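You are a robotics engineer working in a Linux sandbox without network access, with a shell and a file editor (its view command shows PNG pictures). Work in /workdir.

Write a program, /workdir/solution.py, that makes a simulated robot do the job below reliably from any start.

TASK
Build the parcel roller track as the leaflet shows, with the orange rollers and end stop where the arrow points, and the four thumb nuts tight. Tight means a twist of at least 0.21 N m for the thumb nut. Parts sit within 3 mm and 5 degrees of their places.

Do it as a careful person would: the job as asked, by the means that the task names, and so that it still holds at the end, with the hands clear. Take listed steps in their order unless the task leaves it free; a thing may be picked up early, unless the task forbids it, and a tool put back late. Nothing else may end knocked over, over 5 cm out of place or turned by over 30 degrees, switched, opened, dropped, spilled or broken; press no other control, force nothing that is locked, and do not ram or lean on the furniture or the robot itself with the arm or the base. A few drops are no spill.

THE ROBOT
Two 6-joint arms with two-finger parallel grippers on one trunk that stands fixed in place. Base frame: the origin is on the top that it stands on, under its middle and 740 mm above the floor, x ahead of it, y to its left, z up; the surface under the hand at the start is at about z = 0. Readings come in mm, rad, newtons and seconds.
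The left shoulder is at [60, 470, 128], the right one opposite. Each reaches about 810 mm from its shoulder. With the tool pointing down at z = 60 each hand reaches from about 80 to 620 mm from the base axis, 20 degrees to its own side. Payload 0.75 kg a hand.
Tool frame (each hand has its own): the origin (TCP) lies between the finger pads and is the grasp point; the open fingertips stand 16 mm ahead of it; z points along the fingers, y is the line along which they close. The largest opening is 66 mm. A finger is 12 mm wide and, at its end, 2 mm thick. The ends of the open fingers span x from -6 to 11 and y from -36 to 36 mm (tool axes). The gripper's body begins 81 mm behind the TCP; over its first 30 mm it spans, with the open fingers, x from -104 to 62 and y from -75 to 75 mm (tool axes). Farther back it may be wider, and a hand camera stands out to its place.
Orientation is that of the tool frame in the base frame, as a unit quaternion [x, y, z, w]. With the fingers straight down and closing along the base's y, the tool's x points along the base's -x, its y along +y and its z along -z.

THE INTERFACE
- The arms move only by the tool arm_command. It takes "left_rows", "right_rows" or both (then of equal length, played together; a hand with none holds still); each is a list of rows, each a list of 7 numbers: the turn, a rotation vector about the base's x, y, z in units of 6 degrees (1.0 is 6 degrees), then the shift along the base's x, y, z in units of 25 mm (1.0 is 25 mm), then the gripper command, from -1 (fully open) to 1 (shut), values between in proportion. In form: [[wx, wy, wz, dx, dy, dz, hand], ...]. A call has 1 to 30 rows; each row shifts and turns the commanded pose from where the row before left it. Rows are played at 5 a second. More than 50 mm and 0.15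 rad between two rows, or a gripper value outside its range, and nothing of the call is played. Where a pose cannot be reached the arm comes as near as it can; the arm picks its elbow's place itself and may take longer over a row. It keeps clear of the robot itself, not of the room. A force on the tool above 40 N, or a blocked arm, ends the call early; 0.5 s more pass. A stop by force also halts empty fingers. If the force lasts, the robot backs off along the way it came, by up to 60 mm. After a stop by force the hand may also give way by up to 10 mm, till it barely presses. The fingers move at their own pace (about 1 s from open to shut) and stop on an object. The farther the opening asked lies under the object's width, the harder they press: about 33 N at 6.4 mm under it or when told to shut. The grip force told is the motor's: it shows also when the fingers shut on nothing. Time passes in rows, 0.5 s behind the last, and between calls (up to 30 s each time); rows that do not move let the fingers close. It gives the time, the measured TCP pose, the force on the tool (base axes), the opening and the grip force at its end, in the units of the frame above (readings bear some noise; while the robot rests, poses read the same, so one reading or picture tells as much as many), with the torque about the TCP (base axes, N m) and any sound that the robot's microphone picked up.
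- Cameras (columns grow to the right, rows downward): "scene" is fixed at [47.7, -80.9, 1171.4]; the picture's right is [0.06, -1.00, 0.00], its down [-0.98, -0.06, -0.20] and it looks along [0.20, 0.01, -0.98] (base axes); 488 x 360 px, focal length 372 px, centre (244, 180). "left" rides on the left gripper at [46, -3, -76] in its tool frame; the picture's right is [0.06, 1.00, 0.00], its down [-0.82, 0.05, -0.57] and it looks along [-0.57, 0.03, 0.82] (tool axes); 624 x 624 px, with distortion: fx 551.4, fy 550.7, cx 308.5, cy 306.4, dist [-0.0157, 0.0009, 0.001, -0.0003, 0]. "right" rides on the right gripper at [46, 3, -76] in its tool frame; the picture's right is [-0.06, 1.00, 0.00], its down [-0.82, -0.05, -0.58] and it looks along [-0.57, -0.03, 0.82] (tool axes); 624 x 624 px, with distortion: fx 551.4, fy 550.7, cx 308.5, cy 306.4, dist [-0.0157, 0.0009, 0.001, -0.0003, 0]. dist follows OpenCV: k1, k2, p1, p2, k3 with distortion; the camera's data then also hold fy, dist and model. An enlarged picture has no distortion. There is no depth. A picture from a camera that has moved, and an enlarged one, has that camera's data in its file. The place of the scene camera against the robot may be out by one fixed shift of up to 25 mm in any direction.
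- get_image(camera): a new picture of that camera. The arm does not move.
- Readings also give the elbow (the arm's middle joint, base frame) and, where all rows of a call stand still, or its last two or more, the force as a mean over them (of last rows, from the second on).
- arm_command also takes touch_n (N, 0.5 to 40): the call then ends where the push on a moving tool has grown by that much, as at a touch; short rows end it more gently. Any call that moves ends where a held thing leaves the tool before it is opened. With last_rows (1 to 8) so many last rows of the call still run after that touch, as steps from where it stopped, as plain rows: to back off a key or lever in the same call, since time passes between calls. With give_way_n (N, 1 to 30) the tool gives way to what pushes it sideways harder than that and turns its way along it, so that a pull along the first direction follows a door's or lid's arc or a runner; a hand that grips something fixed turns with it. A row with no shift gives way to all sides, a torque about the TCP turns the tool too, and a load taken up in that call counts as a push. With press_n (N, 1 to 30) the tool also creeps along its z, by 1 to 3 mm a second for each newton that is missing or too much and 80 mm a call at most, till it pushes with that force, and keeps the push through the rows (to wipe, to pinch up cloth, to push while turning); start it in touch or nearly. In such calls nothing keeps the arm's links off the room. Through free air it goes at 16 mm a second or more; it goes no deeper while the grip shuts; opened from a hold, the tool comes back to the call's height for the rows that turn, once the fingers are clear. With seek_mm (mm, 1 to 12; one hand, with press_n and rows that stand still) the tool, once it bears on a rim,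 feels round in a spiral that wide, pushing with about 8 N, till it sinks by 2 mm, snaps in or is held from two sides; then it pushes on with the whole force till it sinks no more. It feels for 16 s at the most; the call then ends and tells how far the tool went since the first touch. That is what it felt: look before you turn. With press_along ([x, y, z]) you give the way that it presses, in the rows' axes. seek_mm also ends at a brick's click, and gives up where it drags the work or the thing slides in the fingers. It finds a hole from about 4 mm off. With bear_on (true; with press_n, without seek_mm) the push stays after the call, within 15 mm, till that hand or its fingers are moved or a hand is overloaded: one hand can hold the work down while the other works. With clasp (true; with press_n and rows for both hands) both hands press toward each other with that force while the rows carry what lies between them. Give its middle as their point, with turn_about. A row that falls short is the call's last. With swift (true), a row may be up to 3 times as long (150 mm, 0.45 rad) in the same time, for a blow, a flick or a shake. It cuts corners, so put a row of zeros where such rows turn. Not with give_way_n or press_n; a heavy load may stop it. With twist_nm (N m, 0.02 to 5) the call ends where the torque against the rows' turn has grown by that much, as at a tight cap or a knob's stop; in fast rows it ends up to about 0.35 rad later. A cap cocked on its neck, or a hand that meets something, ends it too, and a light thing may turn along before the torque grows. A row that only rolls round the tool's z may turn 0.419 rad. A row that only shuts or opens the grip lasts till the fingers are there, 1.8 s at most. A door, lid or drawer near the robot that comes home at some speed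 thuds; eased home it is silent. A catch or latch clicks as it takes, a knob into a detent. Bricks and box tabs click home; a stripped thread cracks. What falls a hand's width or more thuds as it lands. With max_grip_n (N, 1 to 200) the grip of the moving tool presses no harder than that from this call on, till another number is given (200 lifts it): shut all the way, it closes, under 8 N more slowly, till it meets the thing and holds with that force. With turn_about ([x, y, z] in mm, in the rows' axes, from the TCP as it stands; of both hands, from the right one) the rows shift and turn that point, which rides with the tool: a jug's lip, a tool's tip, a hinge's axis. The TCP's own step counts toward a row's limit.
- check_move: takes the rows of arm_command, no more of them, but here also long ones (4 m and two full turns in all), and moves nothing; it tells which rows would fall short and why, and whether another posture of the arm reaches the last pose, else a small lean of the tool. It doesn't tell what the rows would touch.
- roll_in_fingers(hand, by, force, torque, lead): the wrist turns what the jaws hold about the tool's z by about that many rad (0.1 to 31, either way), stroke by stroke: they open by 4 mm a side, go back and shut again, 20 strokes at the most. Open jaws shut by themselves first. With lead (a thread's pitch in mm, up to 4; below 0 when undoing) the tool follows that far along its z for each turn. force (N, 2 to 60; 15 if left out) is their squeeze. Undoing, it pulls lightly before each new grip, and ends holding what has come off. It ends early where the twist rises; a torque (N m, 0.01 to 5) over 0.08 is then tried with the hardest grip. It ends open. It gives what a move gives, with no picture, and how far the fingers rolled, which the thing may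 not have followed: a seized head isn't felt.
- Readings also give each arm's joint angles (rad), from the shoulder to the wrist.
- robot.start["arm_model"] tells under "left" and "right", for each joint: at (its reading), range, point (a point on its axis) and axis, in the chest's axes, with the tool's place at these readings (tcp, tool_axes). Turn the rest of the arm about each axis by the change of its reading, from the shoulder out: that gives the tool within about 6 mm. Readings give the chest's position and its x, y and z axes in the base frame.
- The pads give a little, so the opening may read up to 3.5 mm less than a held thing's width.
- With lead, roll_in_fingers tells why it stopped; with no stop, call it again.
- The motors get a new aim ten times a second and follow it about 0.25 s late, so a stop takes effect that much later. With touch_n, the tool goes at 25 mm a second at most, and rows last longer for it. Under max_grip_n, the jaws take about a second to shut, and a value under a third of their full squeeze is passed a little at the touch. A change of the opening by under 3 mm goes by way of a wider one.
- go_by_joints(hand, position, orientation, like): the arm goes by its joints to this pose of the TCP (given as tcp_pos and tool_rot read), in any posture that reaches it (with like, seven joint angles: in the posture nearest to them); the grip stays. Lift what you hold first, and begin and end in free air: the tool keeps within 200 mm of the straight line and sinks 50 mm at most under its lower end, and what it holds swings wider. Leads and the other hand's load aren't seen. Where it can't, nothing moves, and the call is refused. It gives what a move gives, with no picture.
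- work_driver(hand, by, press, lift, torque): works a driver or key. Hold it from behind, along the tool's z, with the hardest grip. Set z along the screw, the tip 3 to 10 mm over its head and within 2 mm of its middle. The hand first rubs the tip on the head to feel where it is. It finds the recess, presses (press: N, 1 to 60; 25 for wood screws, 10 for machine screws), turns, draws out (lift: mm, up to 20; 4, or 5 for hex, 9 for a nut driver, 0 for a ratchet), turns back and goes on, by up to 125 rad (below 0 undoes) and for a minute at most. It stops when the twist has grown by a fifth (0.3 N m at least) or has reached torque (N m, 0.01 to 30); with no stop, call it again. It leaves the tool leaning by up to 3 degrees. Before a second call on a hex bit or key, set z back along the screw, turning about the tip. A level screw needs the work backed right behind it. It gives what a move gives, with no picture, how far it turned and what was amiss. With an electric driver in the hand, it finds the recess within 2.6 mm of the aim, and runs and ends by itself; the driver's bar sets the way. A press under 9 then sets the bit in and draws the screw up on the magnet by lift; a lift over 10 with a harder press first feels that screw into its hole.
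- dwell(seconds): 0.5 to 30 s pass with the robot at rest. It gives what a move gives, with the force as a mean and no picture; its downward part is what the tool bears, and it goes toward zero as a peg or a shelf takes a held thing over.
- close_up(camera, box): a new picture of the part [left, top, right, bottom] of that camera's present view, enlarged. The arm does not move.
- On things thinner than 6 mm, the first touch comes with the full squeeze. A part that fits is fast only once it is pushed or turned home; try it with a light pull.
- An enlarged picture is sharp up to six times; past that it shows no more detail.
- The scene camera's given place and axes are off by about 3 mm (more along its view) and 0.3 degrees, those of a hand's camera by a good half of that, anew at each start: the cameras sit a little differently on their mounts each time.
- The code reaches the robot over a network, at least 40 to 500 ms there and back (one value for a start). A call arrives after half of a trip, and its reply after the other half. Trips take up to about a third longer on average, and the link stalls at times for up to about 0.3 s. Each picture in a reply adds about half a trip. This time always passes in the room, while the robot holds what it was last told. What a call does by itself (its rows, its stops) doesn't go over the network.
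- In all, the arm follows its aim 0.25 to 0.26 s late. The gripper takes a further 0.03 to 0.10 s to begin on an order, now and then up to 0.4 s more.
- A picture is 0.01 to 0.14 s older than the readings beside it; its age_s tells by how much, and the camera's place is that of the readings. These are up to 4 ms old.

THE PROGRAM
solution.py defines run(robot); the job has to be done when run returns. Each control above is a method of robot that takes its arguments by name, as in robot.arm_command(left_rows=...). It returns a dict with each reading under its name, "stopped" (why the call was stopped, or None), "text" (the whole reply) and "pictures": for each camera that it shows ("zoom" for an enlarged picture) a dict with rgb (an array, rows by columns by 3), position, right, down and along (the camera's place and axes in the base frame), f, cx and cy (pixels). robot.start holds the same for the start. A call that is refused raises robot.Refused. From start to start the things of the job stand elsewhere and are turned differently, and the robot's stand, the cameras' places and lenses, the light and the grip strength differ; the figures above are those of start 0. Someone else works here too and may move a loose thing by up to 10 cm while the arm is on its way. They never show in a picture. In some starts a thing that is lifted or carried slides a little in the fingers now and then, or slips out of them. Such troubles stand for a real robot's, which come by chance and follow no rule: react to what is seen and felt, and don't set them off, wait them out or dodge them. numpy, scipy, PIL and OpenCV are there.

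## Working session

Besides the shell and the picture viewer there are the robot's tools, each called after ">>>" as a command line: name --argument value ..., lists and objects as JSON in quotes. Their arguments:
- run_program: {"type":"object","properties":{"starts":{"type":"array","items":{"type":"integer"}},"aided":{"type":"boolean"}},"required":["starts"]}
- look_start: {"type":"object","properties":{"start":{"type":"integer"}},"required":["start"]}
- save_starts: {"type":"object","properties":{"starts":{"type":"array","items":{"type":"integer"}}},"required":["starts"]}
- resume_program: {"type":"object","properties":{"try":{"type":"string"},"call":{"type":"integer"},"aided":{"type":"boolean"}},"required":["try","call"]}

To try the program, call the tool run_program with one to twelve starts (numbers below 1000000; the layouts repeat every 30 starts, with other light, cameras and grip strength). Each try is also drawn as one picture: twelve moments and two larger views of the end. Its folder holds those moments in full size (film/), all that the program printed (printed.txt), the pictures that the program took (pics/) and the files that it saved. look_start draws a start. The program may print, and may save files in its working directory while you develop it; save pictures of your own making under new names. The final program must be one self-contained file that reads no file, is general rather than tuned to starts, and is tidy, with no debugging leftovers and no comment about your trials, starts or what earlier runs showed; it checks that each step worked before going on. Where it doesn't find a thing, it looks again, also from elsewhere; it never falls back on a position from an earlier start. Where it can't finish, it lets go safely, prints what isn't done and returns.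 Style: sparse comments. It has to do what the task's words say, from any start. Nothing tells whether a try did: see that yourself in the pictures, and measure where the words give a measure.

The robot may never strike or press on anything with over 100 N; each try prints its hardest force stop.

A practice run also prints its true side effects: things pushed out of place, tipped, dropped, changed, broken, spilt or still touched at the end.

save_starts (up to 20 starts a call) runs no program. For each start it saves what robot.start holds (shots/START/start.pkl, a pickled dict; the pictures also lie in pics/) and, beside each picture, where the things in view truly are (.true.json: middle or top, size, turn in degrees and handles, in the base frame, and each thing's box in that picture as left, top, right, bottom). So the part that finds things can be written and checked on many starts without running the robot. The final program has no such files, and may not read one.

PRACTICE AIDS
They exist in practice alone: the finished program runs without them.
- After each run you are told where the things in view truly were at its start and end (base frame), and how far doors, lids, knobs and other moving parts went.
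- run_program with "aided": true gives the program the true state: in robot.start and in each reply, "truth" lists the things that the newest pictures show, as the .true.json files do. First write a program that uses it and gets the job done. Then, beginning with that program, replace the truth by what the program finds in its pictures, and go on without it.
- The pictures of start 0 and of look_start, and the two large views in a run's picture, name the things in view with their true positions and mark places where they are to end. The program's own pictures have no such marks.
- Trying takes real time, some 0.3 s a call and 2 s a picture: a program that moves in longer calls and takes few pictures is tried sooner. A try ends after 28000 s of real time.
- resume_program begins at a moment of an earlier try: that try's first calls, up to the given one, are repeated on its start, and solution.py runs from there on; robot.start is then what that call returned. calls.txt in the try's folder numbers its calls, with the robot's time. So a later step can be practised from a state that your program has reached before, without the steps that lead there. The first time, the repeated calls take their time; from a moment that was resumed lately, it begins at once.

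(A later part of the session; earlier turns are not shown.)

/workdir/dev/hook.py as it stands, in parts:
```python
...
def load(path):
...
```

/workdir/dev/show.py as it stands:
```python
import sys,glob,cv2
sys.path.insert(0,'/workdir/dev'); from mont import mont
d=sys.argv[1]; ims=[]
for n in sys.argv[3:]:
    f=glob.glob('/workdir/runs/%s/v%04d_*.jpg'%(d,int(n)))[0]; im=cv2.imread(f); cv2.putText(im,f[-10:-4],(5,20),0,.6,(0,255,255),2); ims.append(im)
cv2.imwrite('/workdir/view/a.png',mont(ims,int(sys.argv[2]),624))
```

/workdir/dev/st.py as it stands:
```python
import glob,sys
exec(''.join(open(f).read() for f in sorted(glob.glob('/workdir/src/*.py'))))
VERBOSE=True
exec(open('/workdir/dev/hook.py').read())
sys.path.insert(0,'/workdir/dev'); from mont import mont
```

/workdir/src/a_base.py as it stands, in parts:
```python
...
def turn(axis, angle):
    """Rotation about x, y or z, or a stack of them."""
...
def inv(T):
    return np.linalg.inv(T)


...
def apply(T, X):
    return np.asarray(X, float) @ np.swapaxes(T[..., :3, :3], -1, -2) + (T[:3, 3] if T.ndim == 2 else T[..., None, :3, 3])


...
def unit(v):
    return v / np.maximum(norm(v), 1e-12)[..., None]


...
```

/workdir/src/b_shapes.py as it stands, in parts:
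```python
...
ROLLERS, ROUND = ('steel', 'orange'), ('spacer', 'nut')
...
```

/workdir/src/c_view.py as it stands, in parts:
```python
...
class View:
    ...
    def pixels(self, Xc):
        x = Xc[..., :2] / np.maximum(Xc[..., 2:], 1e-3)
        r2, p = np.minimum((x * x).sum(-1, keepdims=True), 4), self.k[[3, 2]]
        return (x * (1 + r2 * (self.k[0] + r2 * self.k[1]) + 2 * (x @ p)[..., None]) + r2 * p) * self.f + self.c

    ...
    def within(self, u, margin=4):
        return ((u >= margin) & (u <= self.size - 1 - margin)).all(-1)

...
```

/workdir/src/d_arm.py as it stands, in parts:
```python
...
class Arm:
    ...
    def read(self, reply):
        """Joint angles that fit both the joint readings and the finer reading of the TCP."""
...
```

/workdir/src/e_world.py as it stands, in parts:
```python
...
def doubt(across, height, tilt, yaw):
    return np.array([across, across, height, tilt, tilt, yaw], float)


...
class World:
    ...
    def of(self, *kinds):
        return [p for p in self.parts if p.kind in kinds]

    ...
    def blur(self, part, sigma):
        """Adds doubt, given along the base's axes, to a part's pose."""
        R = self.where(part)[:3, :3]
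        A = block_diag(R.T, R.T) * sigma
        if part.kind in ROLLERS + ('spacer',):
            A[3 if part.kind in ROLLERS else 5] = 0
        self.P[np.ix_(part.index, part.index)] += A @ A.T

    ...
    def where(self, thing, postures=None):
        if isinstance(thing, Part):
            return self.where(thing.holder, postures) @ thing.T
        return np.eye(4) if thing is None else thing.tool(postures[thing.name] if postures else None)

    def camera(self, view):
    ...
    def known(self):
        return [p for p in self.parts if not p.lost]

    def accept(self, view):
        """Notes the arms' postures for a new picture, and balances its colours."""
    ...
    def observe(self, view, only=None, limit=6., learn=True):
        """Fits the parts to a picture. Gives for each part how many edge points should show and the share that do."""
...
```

View /workdir/view/a.png

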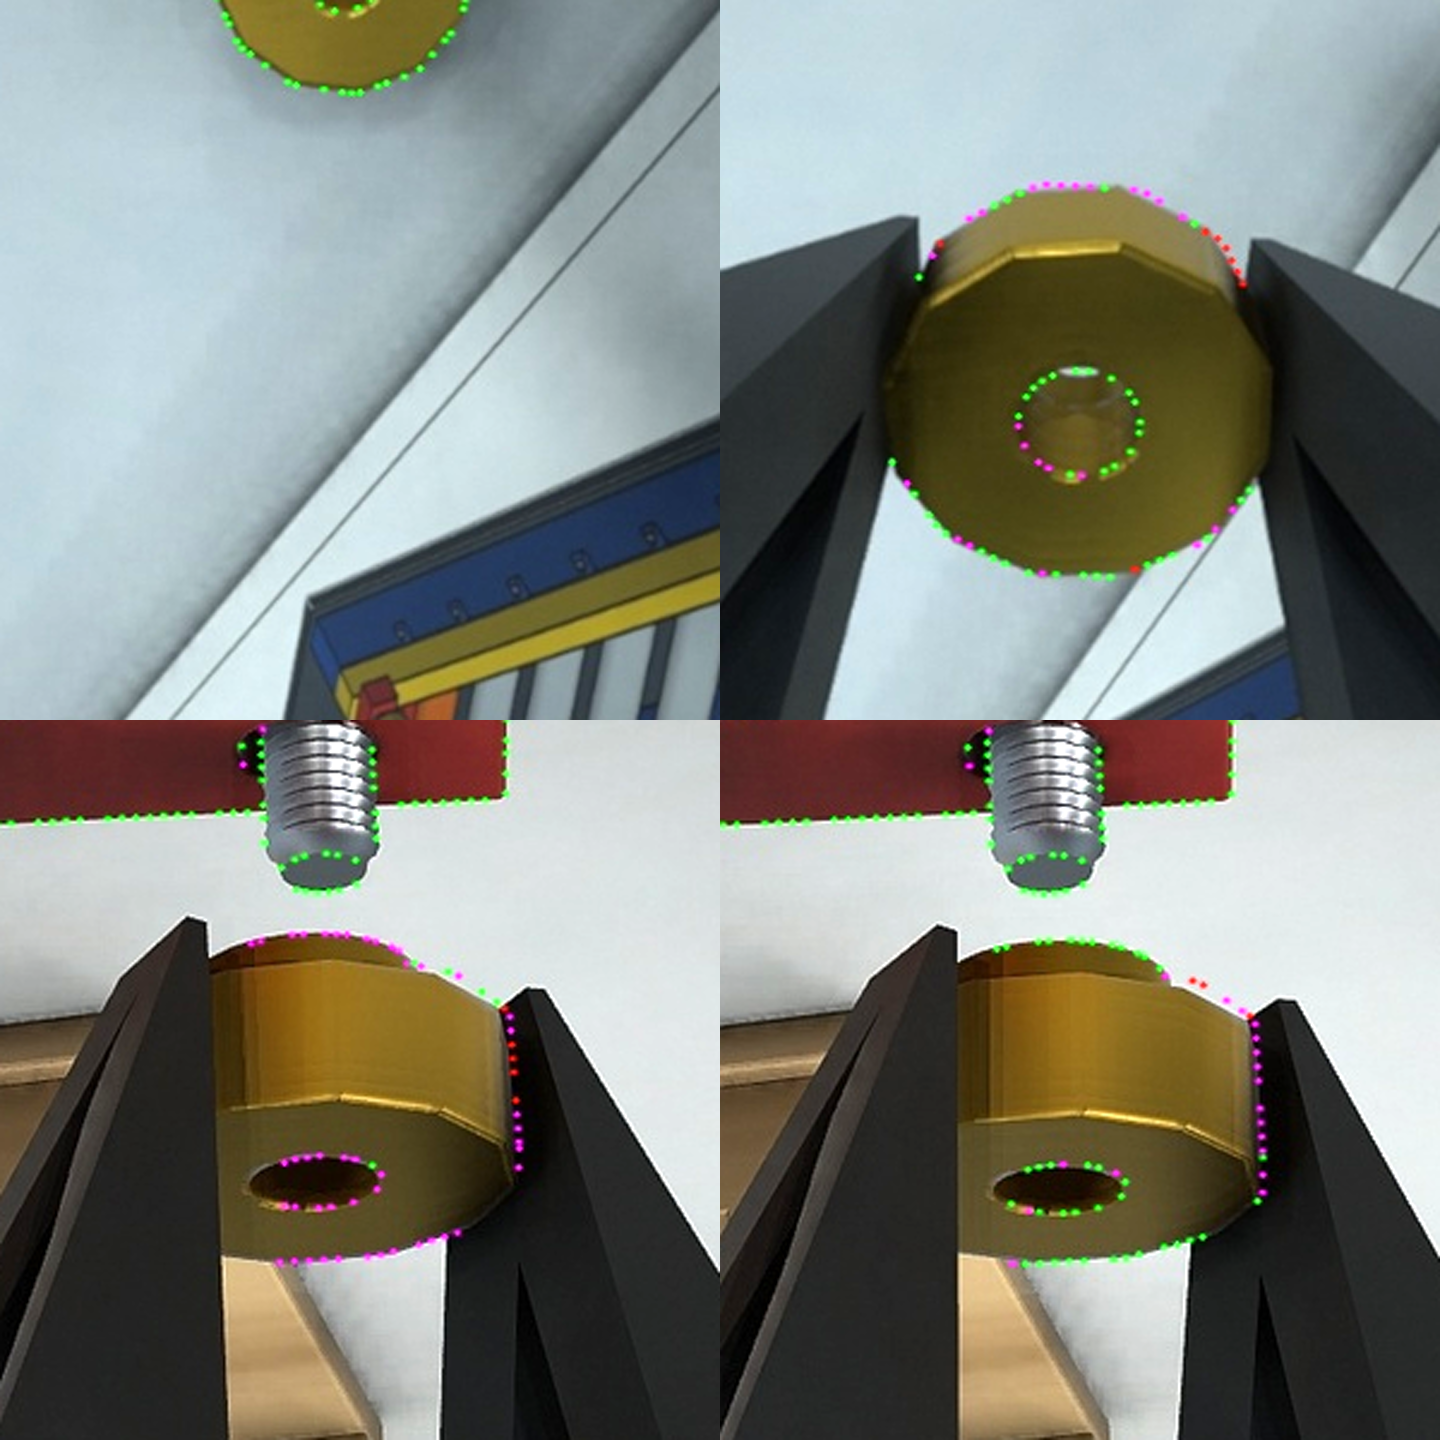

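```bash
cd /workdir; grep -E "off\[" runs/020_start0/printed.txt | cut -c1-150; grep -E "slid" runs/020_start0/printed.txt | grep -E " r | l " | awk '{print $1,$2,$3,$7,$8}' | tr '\n' ';' | cut -c1-3000
```

```text
   v101 r sh0.84 bed(218.7 3.3 79.91) rail 235:0.85 off[-0.84  0.34  0.25 -0.   -0.13  0.05] low:
   v146 l sh0.72 bed(218.9 3.1 79.91) rail 248:0.54 off[-0.66 -0.4   0.16  0.   -0.06 -0.16] low:
   v190 l sh0.59 bed(218.9 3.4 79.92) steel 118:0.81 off[-0.34 -0.03  0.07 -0.   -0.04 -0.58] low:bed0.30
   v220 l sh0.76 bed(219.0 3.1 79.93) steel 123:0.73 off[-0.92 -0.19  0.1   0.    0.03 -0.78] low:
   v267 r sh0.70 bed(219.0 3.2 79.98) steel 112:0.90 off[-0.62  0.08  0.06 -0.   -0.02 -0.45] low:bed0.10 ste0.41
   v307 r sh0.61 bed(218.5 3.5 80.13) steel 117:0.93 off[-1.37 -0.25  0.14  0.    0.03 -0.03] low:bed0.05 rai0.48
   v344 l sh0.57 bed(219.1 3.1 79.96) steel 122:0.81 off[-1.16 -0.42  0.07  0.    0.07 -0.18] low:rai0.13 ste0.48
   v385 r sh0.59 bed(219.1 3.1 79.98) orange 117:0.90 off[-0.77  0.39 -0.1  -0.   -0.14 -0.66] low:rai0.14
   v431 l sh0.77 bed(218.9 3.0 79.88) orange 122:0.92 off[ 0.19 -0.16  0.35 -0.   -0.09 -0.7 ] low:ste0.28
   v467 l sh0.56 bed(218.8 3.1 79.88) bar 166:0.99 off[-0.25 -0.57  0.02  0.01  0.02  0.06] low:rai0.00 ste0.39 ste0.13 ste0.30 ste0.15 ste0.47
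   v510 r sh0.77 bed(218.6 2.9 79.89) bar 152:0.97 off[ 0.13  0.21  0.17 -0.   -0.02 -0.03] low:rai0.00
   v542 l sh0.78 bed(218.8 2.9 79.83) stop 119:0.69 off[ 0.63  0.14 -0.   -0.02 -0.14  0.01] low:
   v604 l sh0.53 bed(219.1 3.4 79.86) spacer 75:0.60 off[-0.08 -0.33  0.04  0.03  0.66 -0.  ] low:
   v654 r sh0.53 bed(218.8 3.0 79.87) spacer 73:0.64 off[-0.5  -0.07  0.04 -0.09 -0.64  0.  ] low:ora0.16 ora0.27 ste0.49 ste0.24 ste0.36
v55 r sh0.80 rail 306:0.80;v62 r sh0.79 rail 267:0.84;v61 l sh0.79 rail 281:0.62;v74 r sh0.74 rail 266:0.86;v73 l sh0.80 rail 282:0.64;v79 r sh0.74 rail 271:0.83;v78 l sh0.77 rail 282:0.59;v89 r sh0.73 rail 275:0.83;v88 l sh0.81 rail 273:0.69;v115 l sh0.63 rail 319:0.60;v124 l sh0.63 rail 314:0.62;v123 r sh0.85 rail 258:0.77;v133 l sh0.67 rail 314:0.67;v132 r sh0.86 rail 236:0.80;v161 l sh0.84 steel 134:0.92;v168 l sh0.81 steel 119:0.78;v167 r sh0.72 steel 91:0.00;v175 l sh0.74 steel 123:0.66;v174 r sh0.83 steel 98:0.78;v184 l sh0.69 steel 137:0.60;v183 r sh0.80 steel 97:0.69;v200 l sh0.82 steel 138:0.84;v207 l sh0.80 steel 122:0.89;v206 r sh0.69 steel 101:0.00;v214 l sh0.75 steel 138:0.89;v213 r sh0.65 steel 104:0.01;v234 r sh0.77 steel 132:0.84;v243 r sh0.64 steel 117:0.89;v242 l sh0.43 steel 126:0.00;v246 r sh0.75 steel 128:0.86;v245 l sh0.51 steel 128:0.59;v249 r sh0.67 steel 116:0.96;v248 l sh0.58 steel 126:0.63;v261 r sh0.71 steel 116:0.88;v260 l sh0.55 steel 123:0.51;v282 r sh0.84 steel 116:0.96;v289 r sh0.77 steel 119:0.91;v288 l sh0.46 steel 118:0.01;v294 r sh0.75 steel 127:0.89;v293 l sh0.47 steel 118:0.03;v301 r sh0.76 steel 128:0.91;v300 l sh0.47 steel 123:0.02;v317 l sh0.85 steel 121:0.97;v330 l sh0.82 steel 122:0.95;v329 r sh0.63 steel 125:0.00;v333 l sh0.74 steel 138:0.86;v332 r sh0.68 steel 125:0.33;v338 l sh0.78 steel 138:0.88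;v337 r sh0.66 steel 123:0.41;v359 r sh0.77 orange 116:0.98;v368 r sh0.79 orange 129:0.93;v367 l sh0.49 orange 130:0.00;v378 r sh0.73 orange 133:0.90;v377 l sh0.57 orange 118:0.44;v395 l sh0.76 orange 136:0.89;v406 l sh0.82 orange 122:0.97;v405 r sh0.63 orange 119:0.31;v415 l sh0.81 orange 137:0.91;v414 r sh0.68 orange 117:0.48;v425 l sh0.75 orange 137:0.90;v424 r sh0.65 orange 123:0.35;v443 l sh0.83 bar 151:1.00;v452 l sh0.77 bar 154:0.95;v451 r sh0.48 bar 237:0.69;v459 l sh0.70 bar 156:0.94;v458 r sh0.50 bar 225:0.72;v481 r sh0.81 bar 128:1.00;v490 r sh0.81 bar 152:0.92;v489 l sh0.73 bar 167:0.97;v502 r sh0.76 bar 152:0.93;v501 l sh0.69 bar 162:0.97;v523 l sh0.66 stop 158:0.70;v530 l sh0.76 stop 130:0.79;v529 r sh0.72 stop 171:0.84;v535 l sh0.73 stop 130:0.78;v534 r sh0.72 stop 173:0.88;v577 l sh0.75 spacer 57:0.89;v585 l sh0.51 spacer 59:0.81;v584 r sh0.45 spacer 92:0.68;v595 l sh0.64 spacer 59:0.73;v594 r sh0.51 spacer 89:0.57;v629 r sh0.64 spacer 67:0.86;v636 r sh0.68 spacer 71:0.73;v635 l sh0.54 spacer 67:0.77;v647 r sh0.67 spacer 69:0.71;v646 l sh0.68 spacer 67:0.87;v665 l sh0.46 nut 79:0.64;v673 l sh0.69 nut 73:0.48;v672 r sh0.55 nut 58:0.46;
```

```bash
cd /workdir; python3 dev/show.py 020_start0 3 167 206 288 367 405 424
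```

```text
(no output)
```

View /workdir/view/a.png

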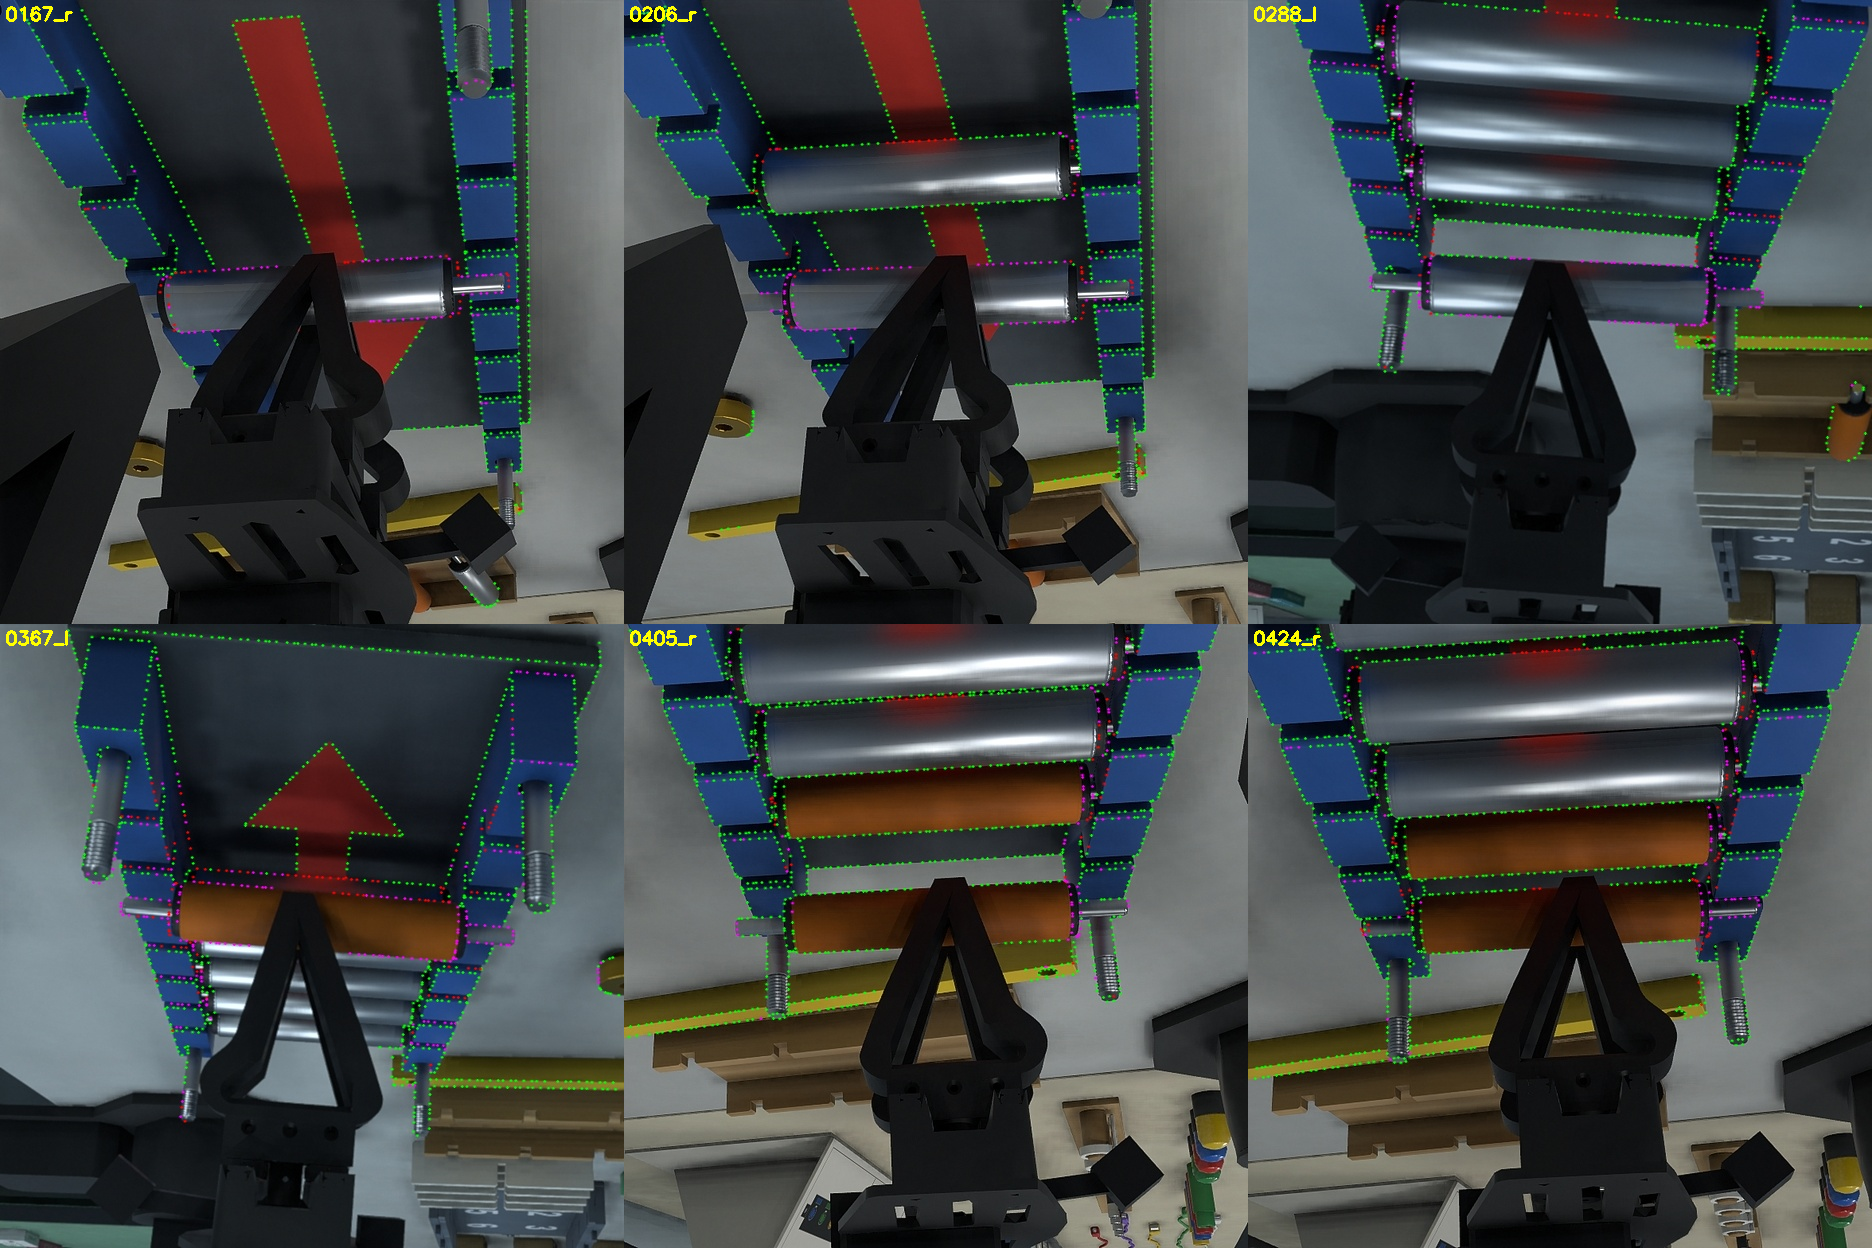

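```bash
cd /workdir; ls runs/020_start0/pics | grep zoom.png | tr '\n' ' ' | cut -c1-900; cat > dev/t10.py <<'E'
exec(open('/workdir/dev/st.py').read())
import json
def pic(run,name,cam):
    d=json.load(open('runs/%s/pics/%s.json'%(run,name))); d['rgb']=cv2.imread('runs/%s/pics/%s.png'%(run,name))[:,:,::-1]; return View(cam,d)
E
python3 - <<'E'
import cv2,glob,numpy as np
ref=cv2.imread('/workdir/runs/020_start0/v0424_r.jpg').astype(float)
for n in (424,405,288,206):
    ref=cv2.imread(glob.glob('/workdir/runs/020_start0/v%04d_*.jpg'%n)[0]).astype(float)
    print(n,min(glob.glob('/workdir/runs/020_start0/pics/*zoom.png'),key=lambda f:(lambda im:abs(im-ref).mean() if im.shape==ref.shape else 1e9)(cv2.imread(f))))
E
```

```text
004_zoom.png 005_zoom.png 006_zoom.png 007_zoom.png 008_zoom.png 009_zoom.png 076_zoom.png 090_zoom.png 095_zoom.png 106_zoom.png 147_zoom.png 156_zoom.png 195_zoom.png 203_zoom.png 212_zoom.png 238_zoom.png 245_zoom.png 277_zoom.png 280_zoom.png 283_zoom.png 295_zoom.png 325_zoom.png 330_zoom.png 338_zoom.png 369_zoom.png 372_zoom.png 377_zoom.png 409_zoom.png 419_zoom.png 448_zoom.png 458_zoom.png 468_zoom.png 496_zoom.png 503_zoom.png 536_zoom.png 548_zoom.png 577_zoom.png 582_zoom.png 634_zoom.png 644_zoom.png 687_zoom.png 698_zoom.png 725_zoom.png 
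424 /workdir/runs/020_start0/pics/468_zoom.png
405 /workdir/runs/020_start0/pics/448_zoom.png
288 /workdir/runs/020_start0/pics/325_zoom.png
206 /workdir/runs/020_start0/pics/238_zoom.png
```

```bash
cd /workdir; cat >> dev/t10.py <<'E'
out=[]
for st,name,cam in (('0431_bar','468_zoom','right'),('0220_steel','245_zoom','right')):
    J,n=load('runs/020_start0/state_%s.pkl'%st); W=J.world
    v=W.accept(pic('020_start0',name,cam))
    for p in W.known():
        if p.holder is W.bed: W.blur(p,doubt(.7,.3,.003,.005))
    W.observe(v); Tc=W.camera(v)[0]
    for p in [p for p in W.of(*ROLLERS) if p.holder is W.bed][:9]:
        M=inv(Tc)@W.where(p); e=inv(M)[:3,3]; d=unit(np.r_[0,e[1:]])
        xs=np.arange(42,54,.1); rows=[]
        if not v.within(v.pixels(apply(M,[[-52,0,0],[52,0,0]]))).all(): continue
        for sgn in(-1,1):
            for ang in (-.9,.9):
                dd=turn('x',ang)[:3,:3]@d
                u=v.pixels(apply(M,np.outer(xs*sgn,[1,0,0])+9.5*dd)).astype(np.float32); g=cv2.remap(v.image,u[None],None,cv2.INTER_LINEAR)[0].mean(1)
                k=np.argmin(np.gradient(g)[:60]); rows.append(xs[k])
        print(p.kind,p.T[0,3].round(),'eye',e.round(),np.round(rows,1))
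    im=cv2.convertScaleAbs(v.rgb[:,:,::-1].copy(),alpha=2); out.append(im)
a=out[0]; cv2.imwrite('view/a.png',np.hstack([cv2.resize(a[20:340,x:x+130],None,fx=4,fy=4,interpolation=cv2.INTER_CUBIC) for x in (75,410)]))
E
python3 dev/t10.py
```

```text
orange 73.0 eye [   5. -262.  219.] [45.8 46.  46.1 46.3]
orange 108.0 eye [   6. -331.  170.] [47.3 42.6 46.9 47.9]
steel -0.0 eye [   5. -223.  171.] [45.2 45.8 46.2 46.1]
steel 36.0 eye [   3. -259.  171.] [45.5 45.9 46.  46.2]
steel -0.0 eye [ -59. -302.  209.] [45.3 42.1 46.4 42. ]
steel -36.0 eye [ -61. -266.  210.] [45.1 45.8 46.3 46.1]
```

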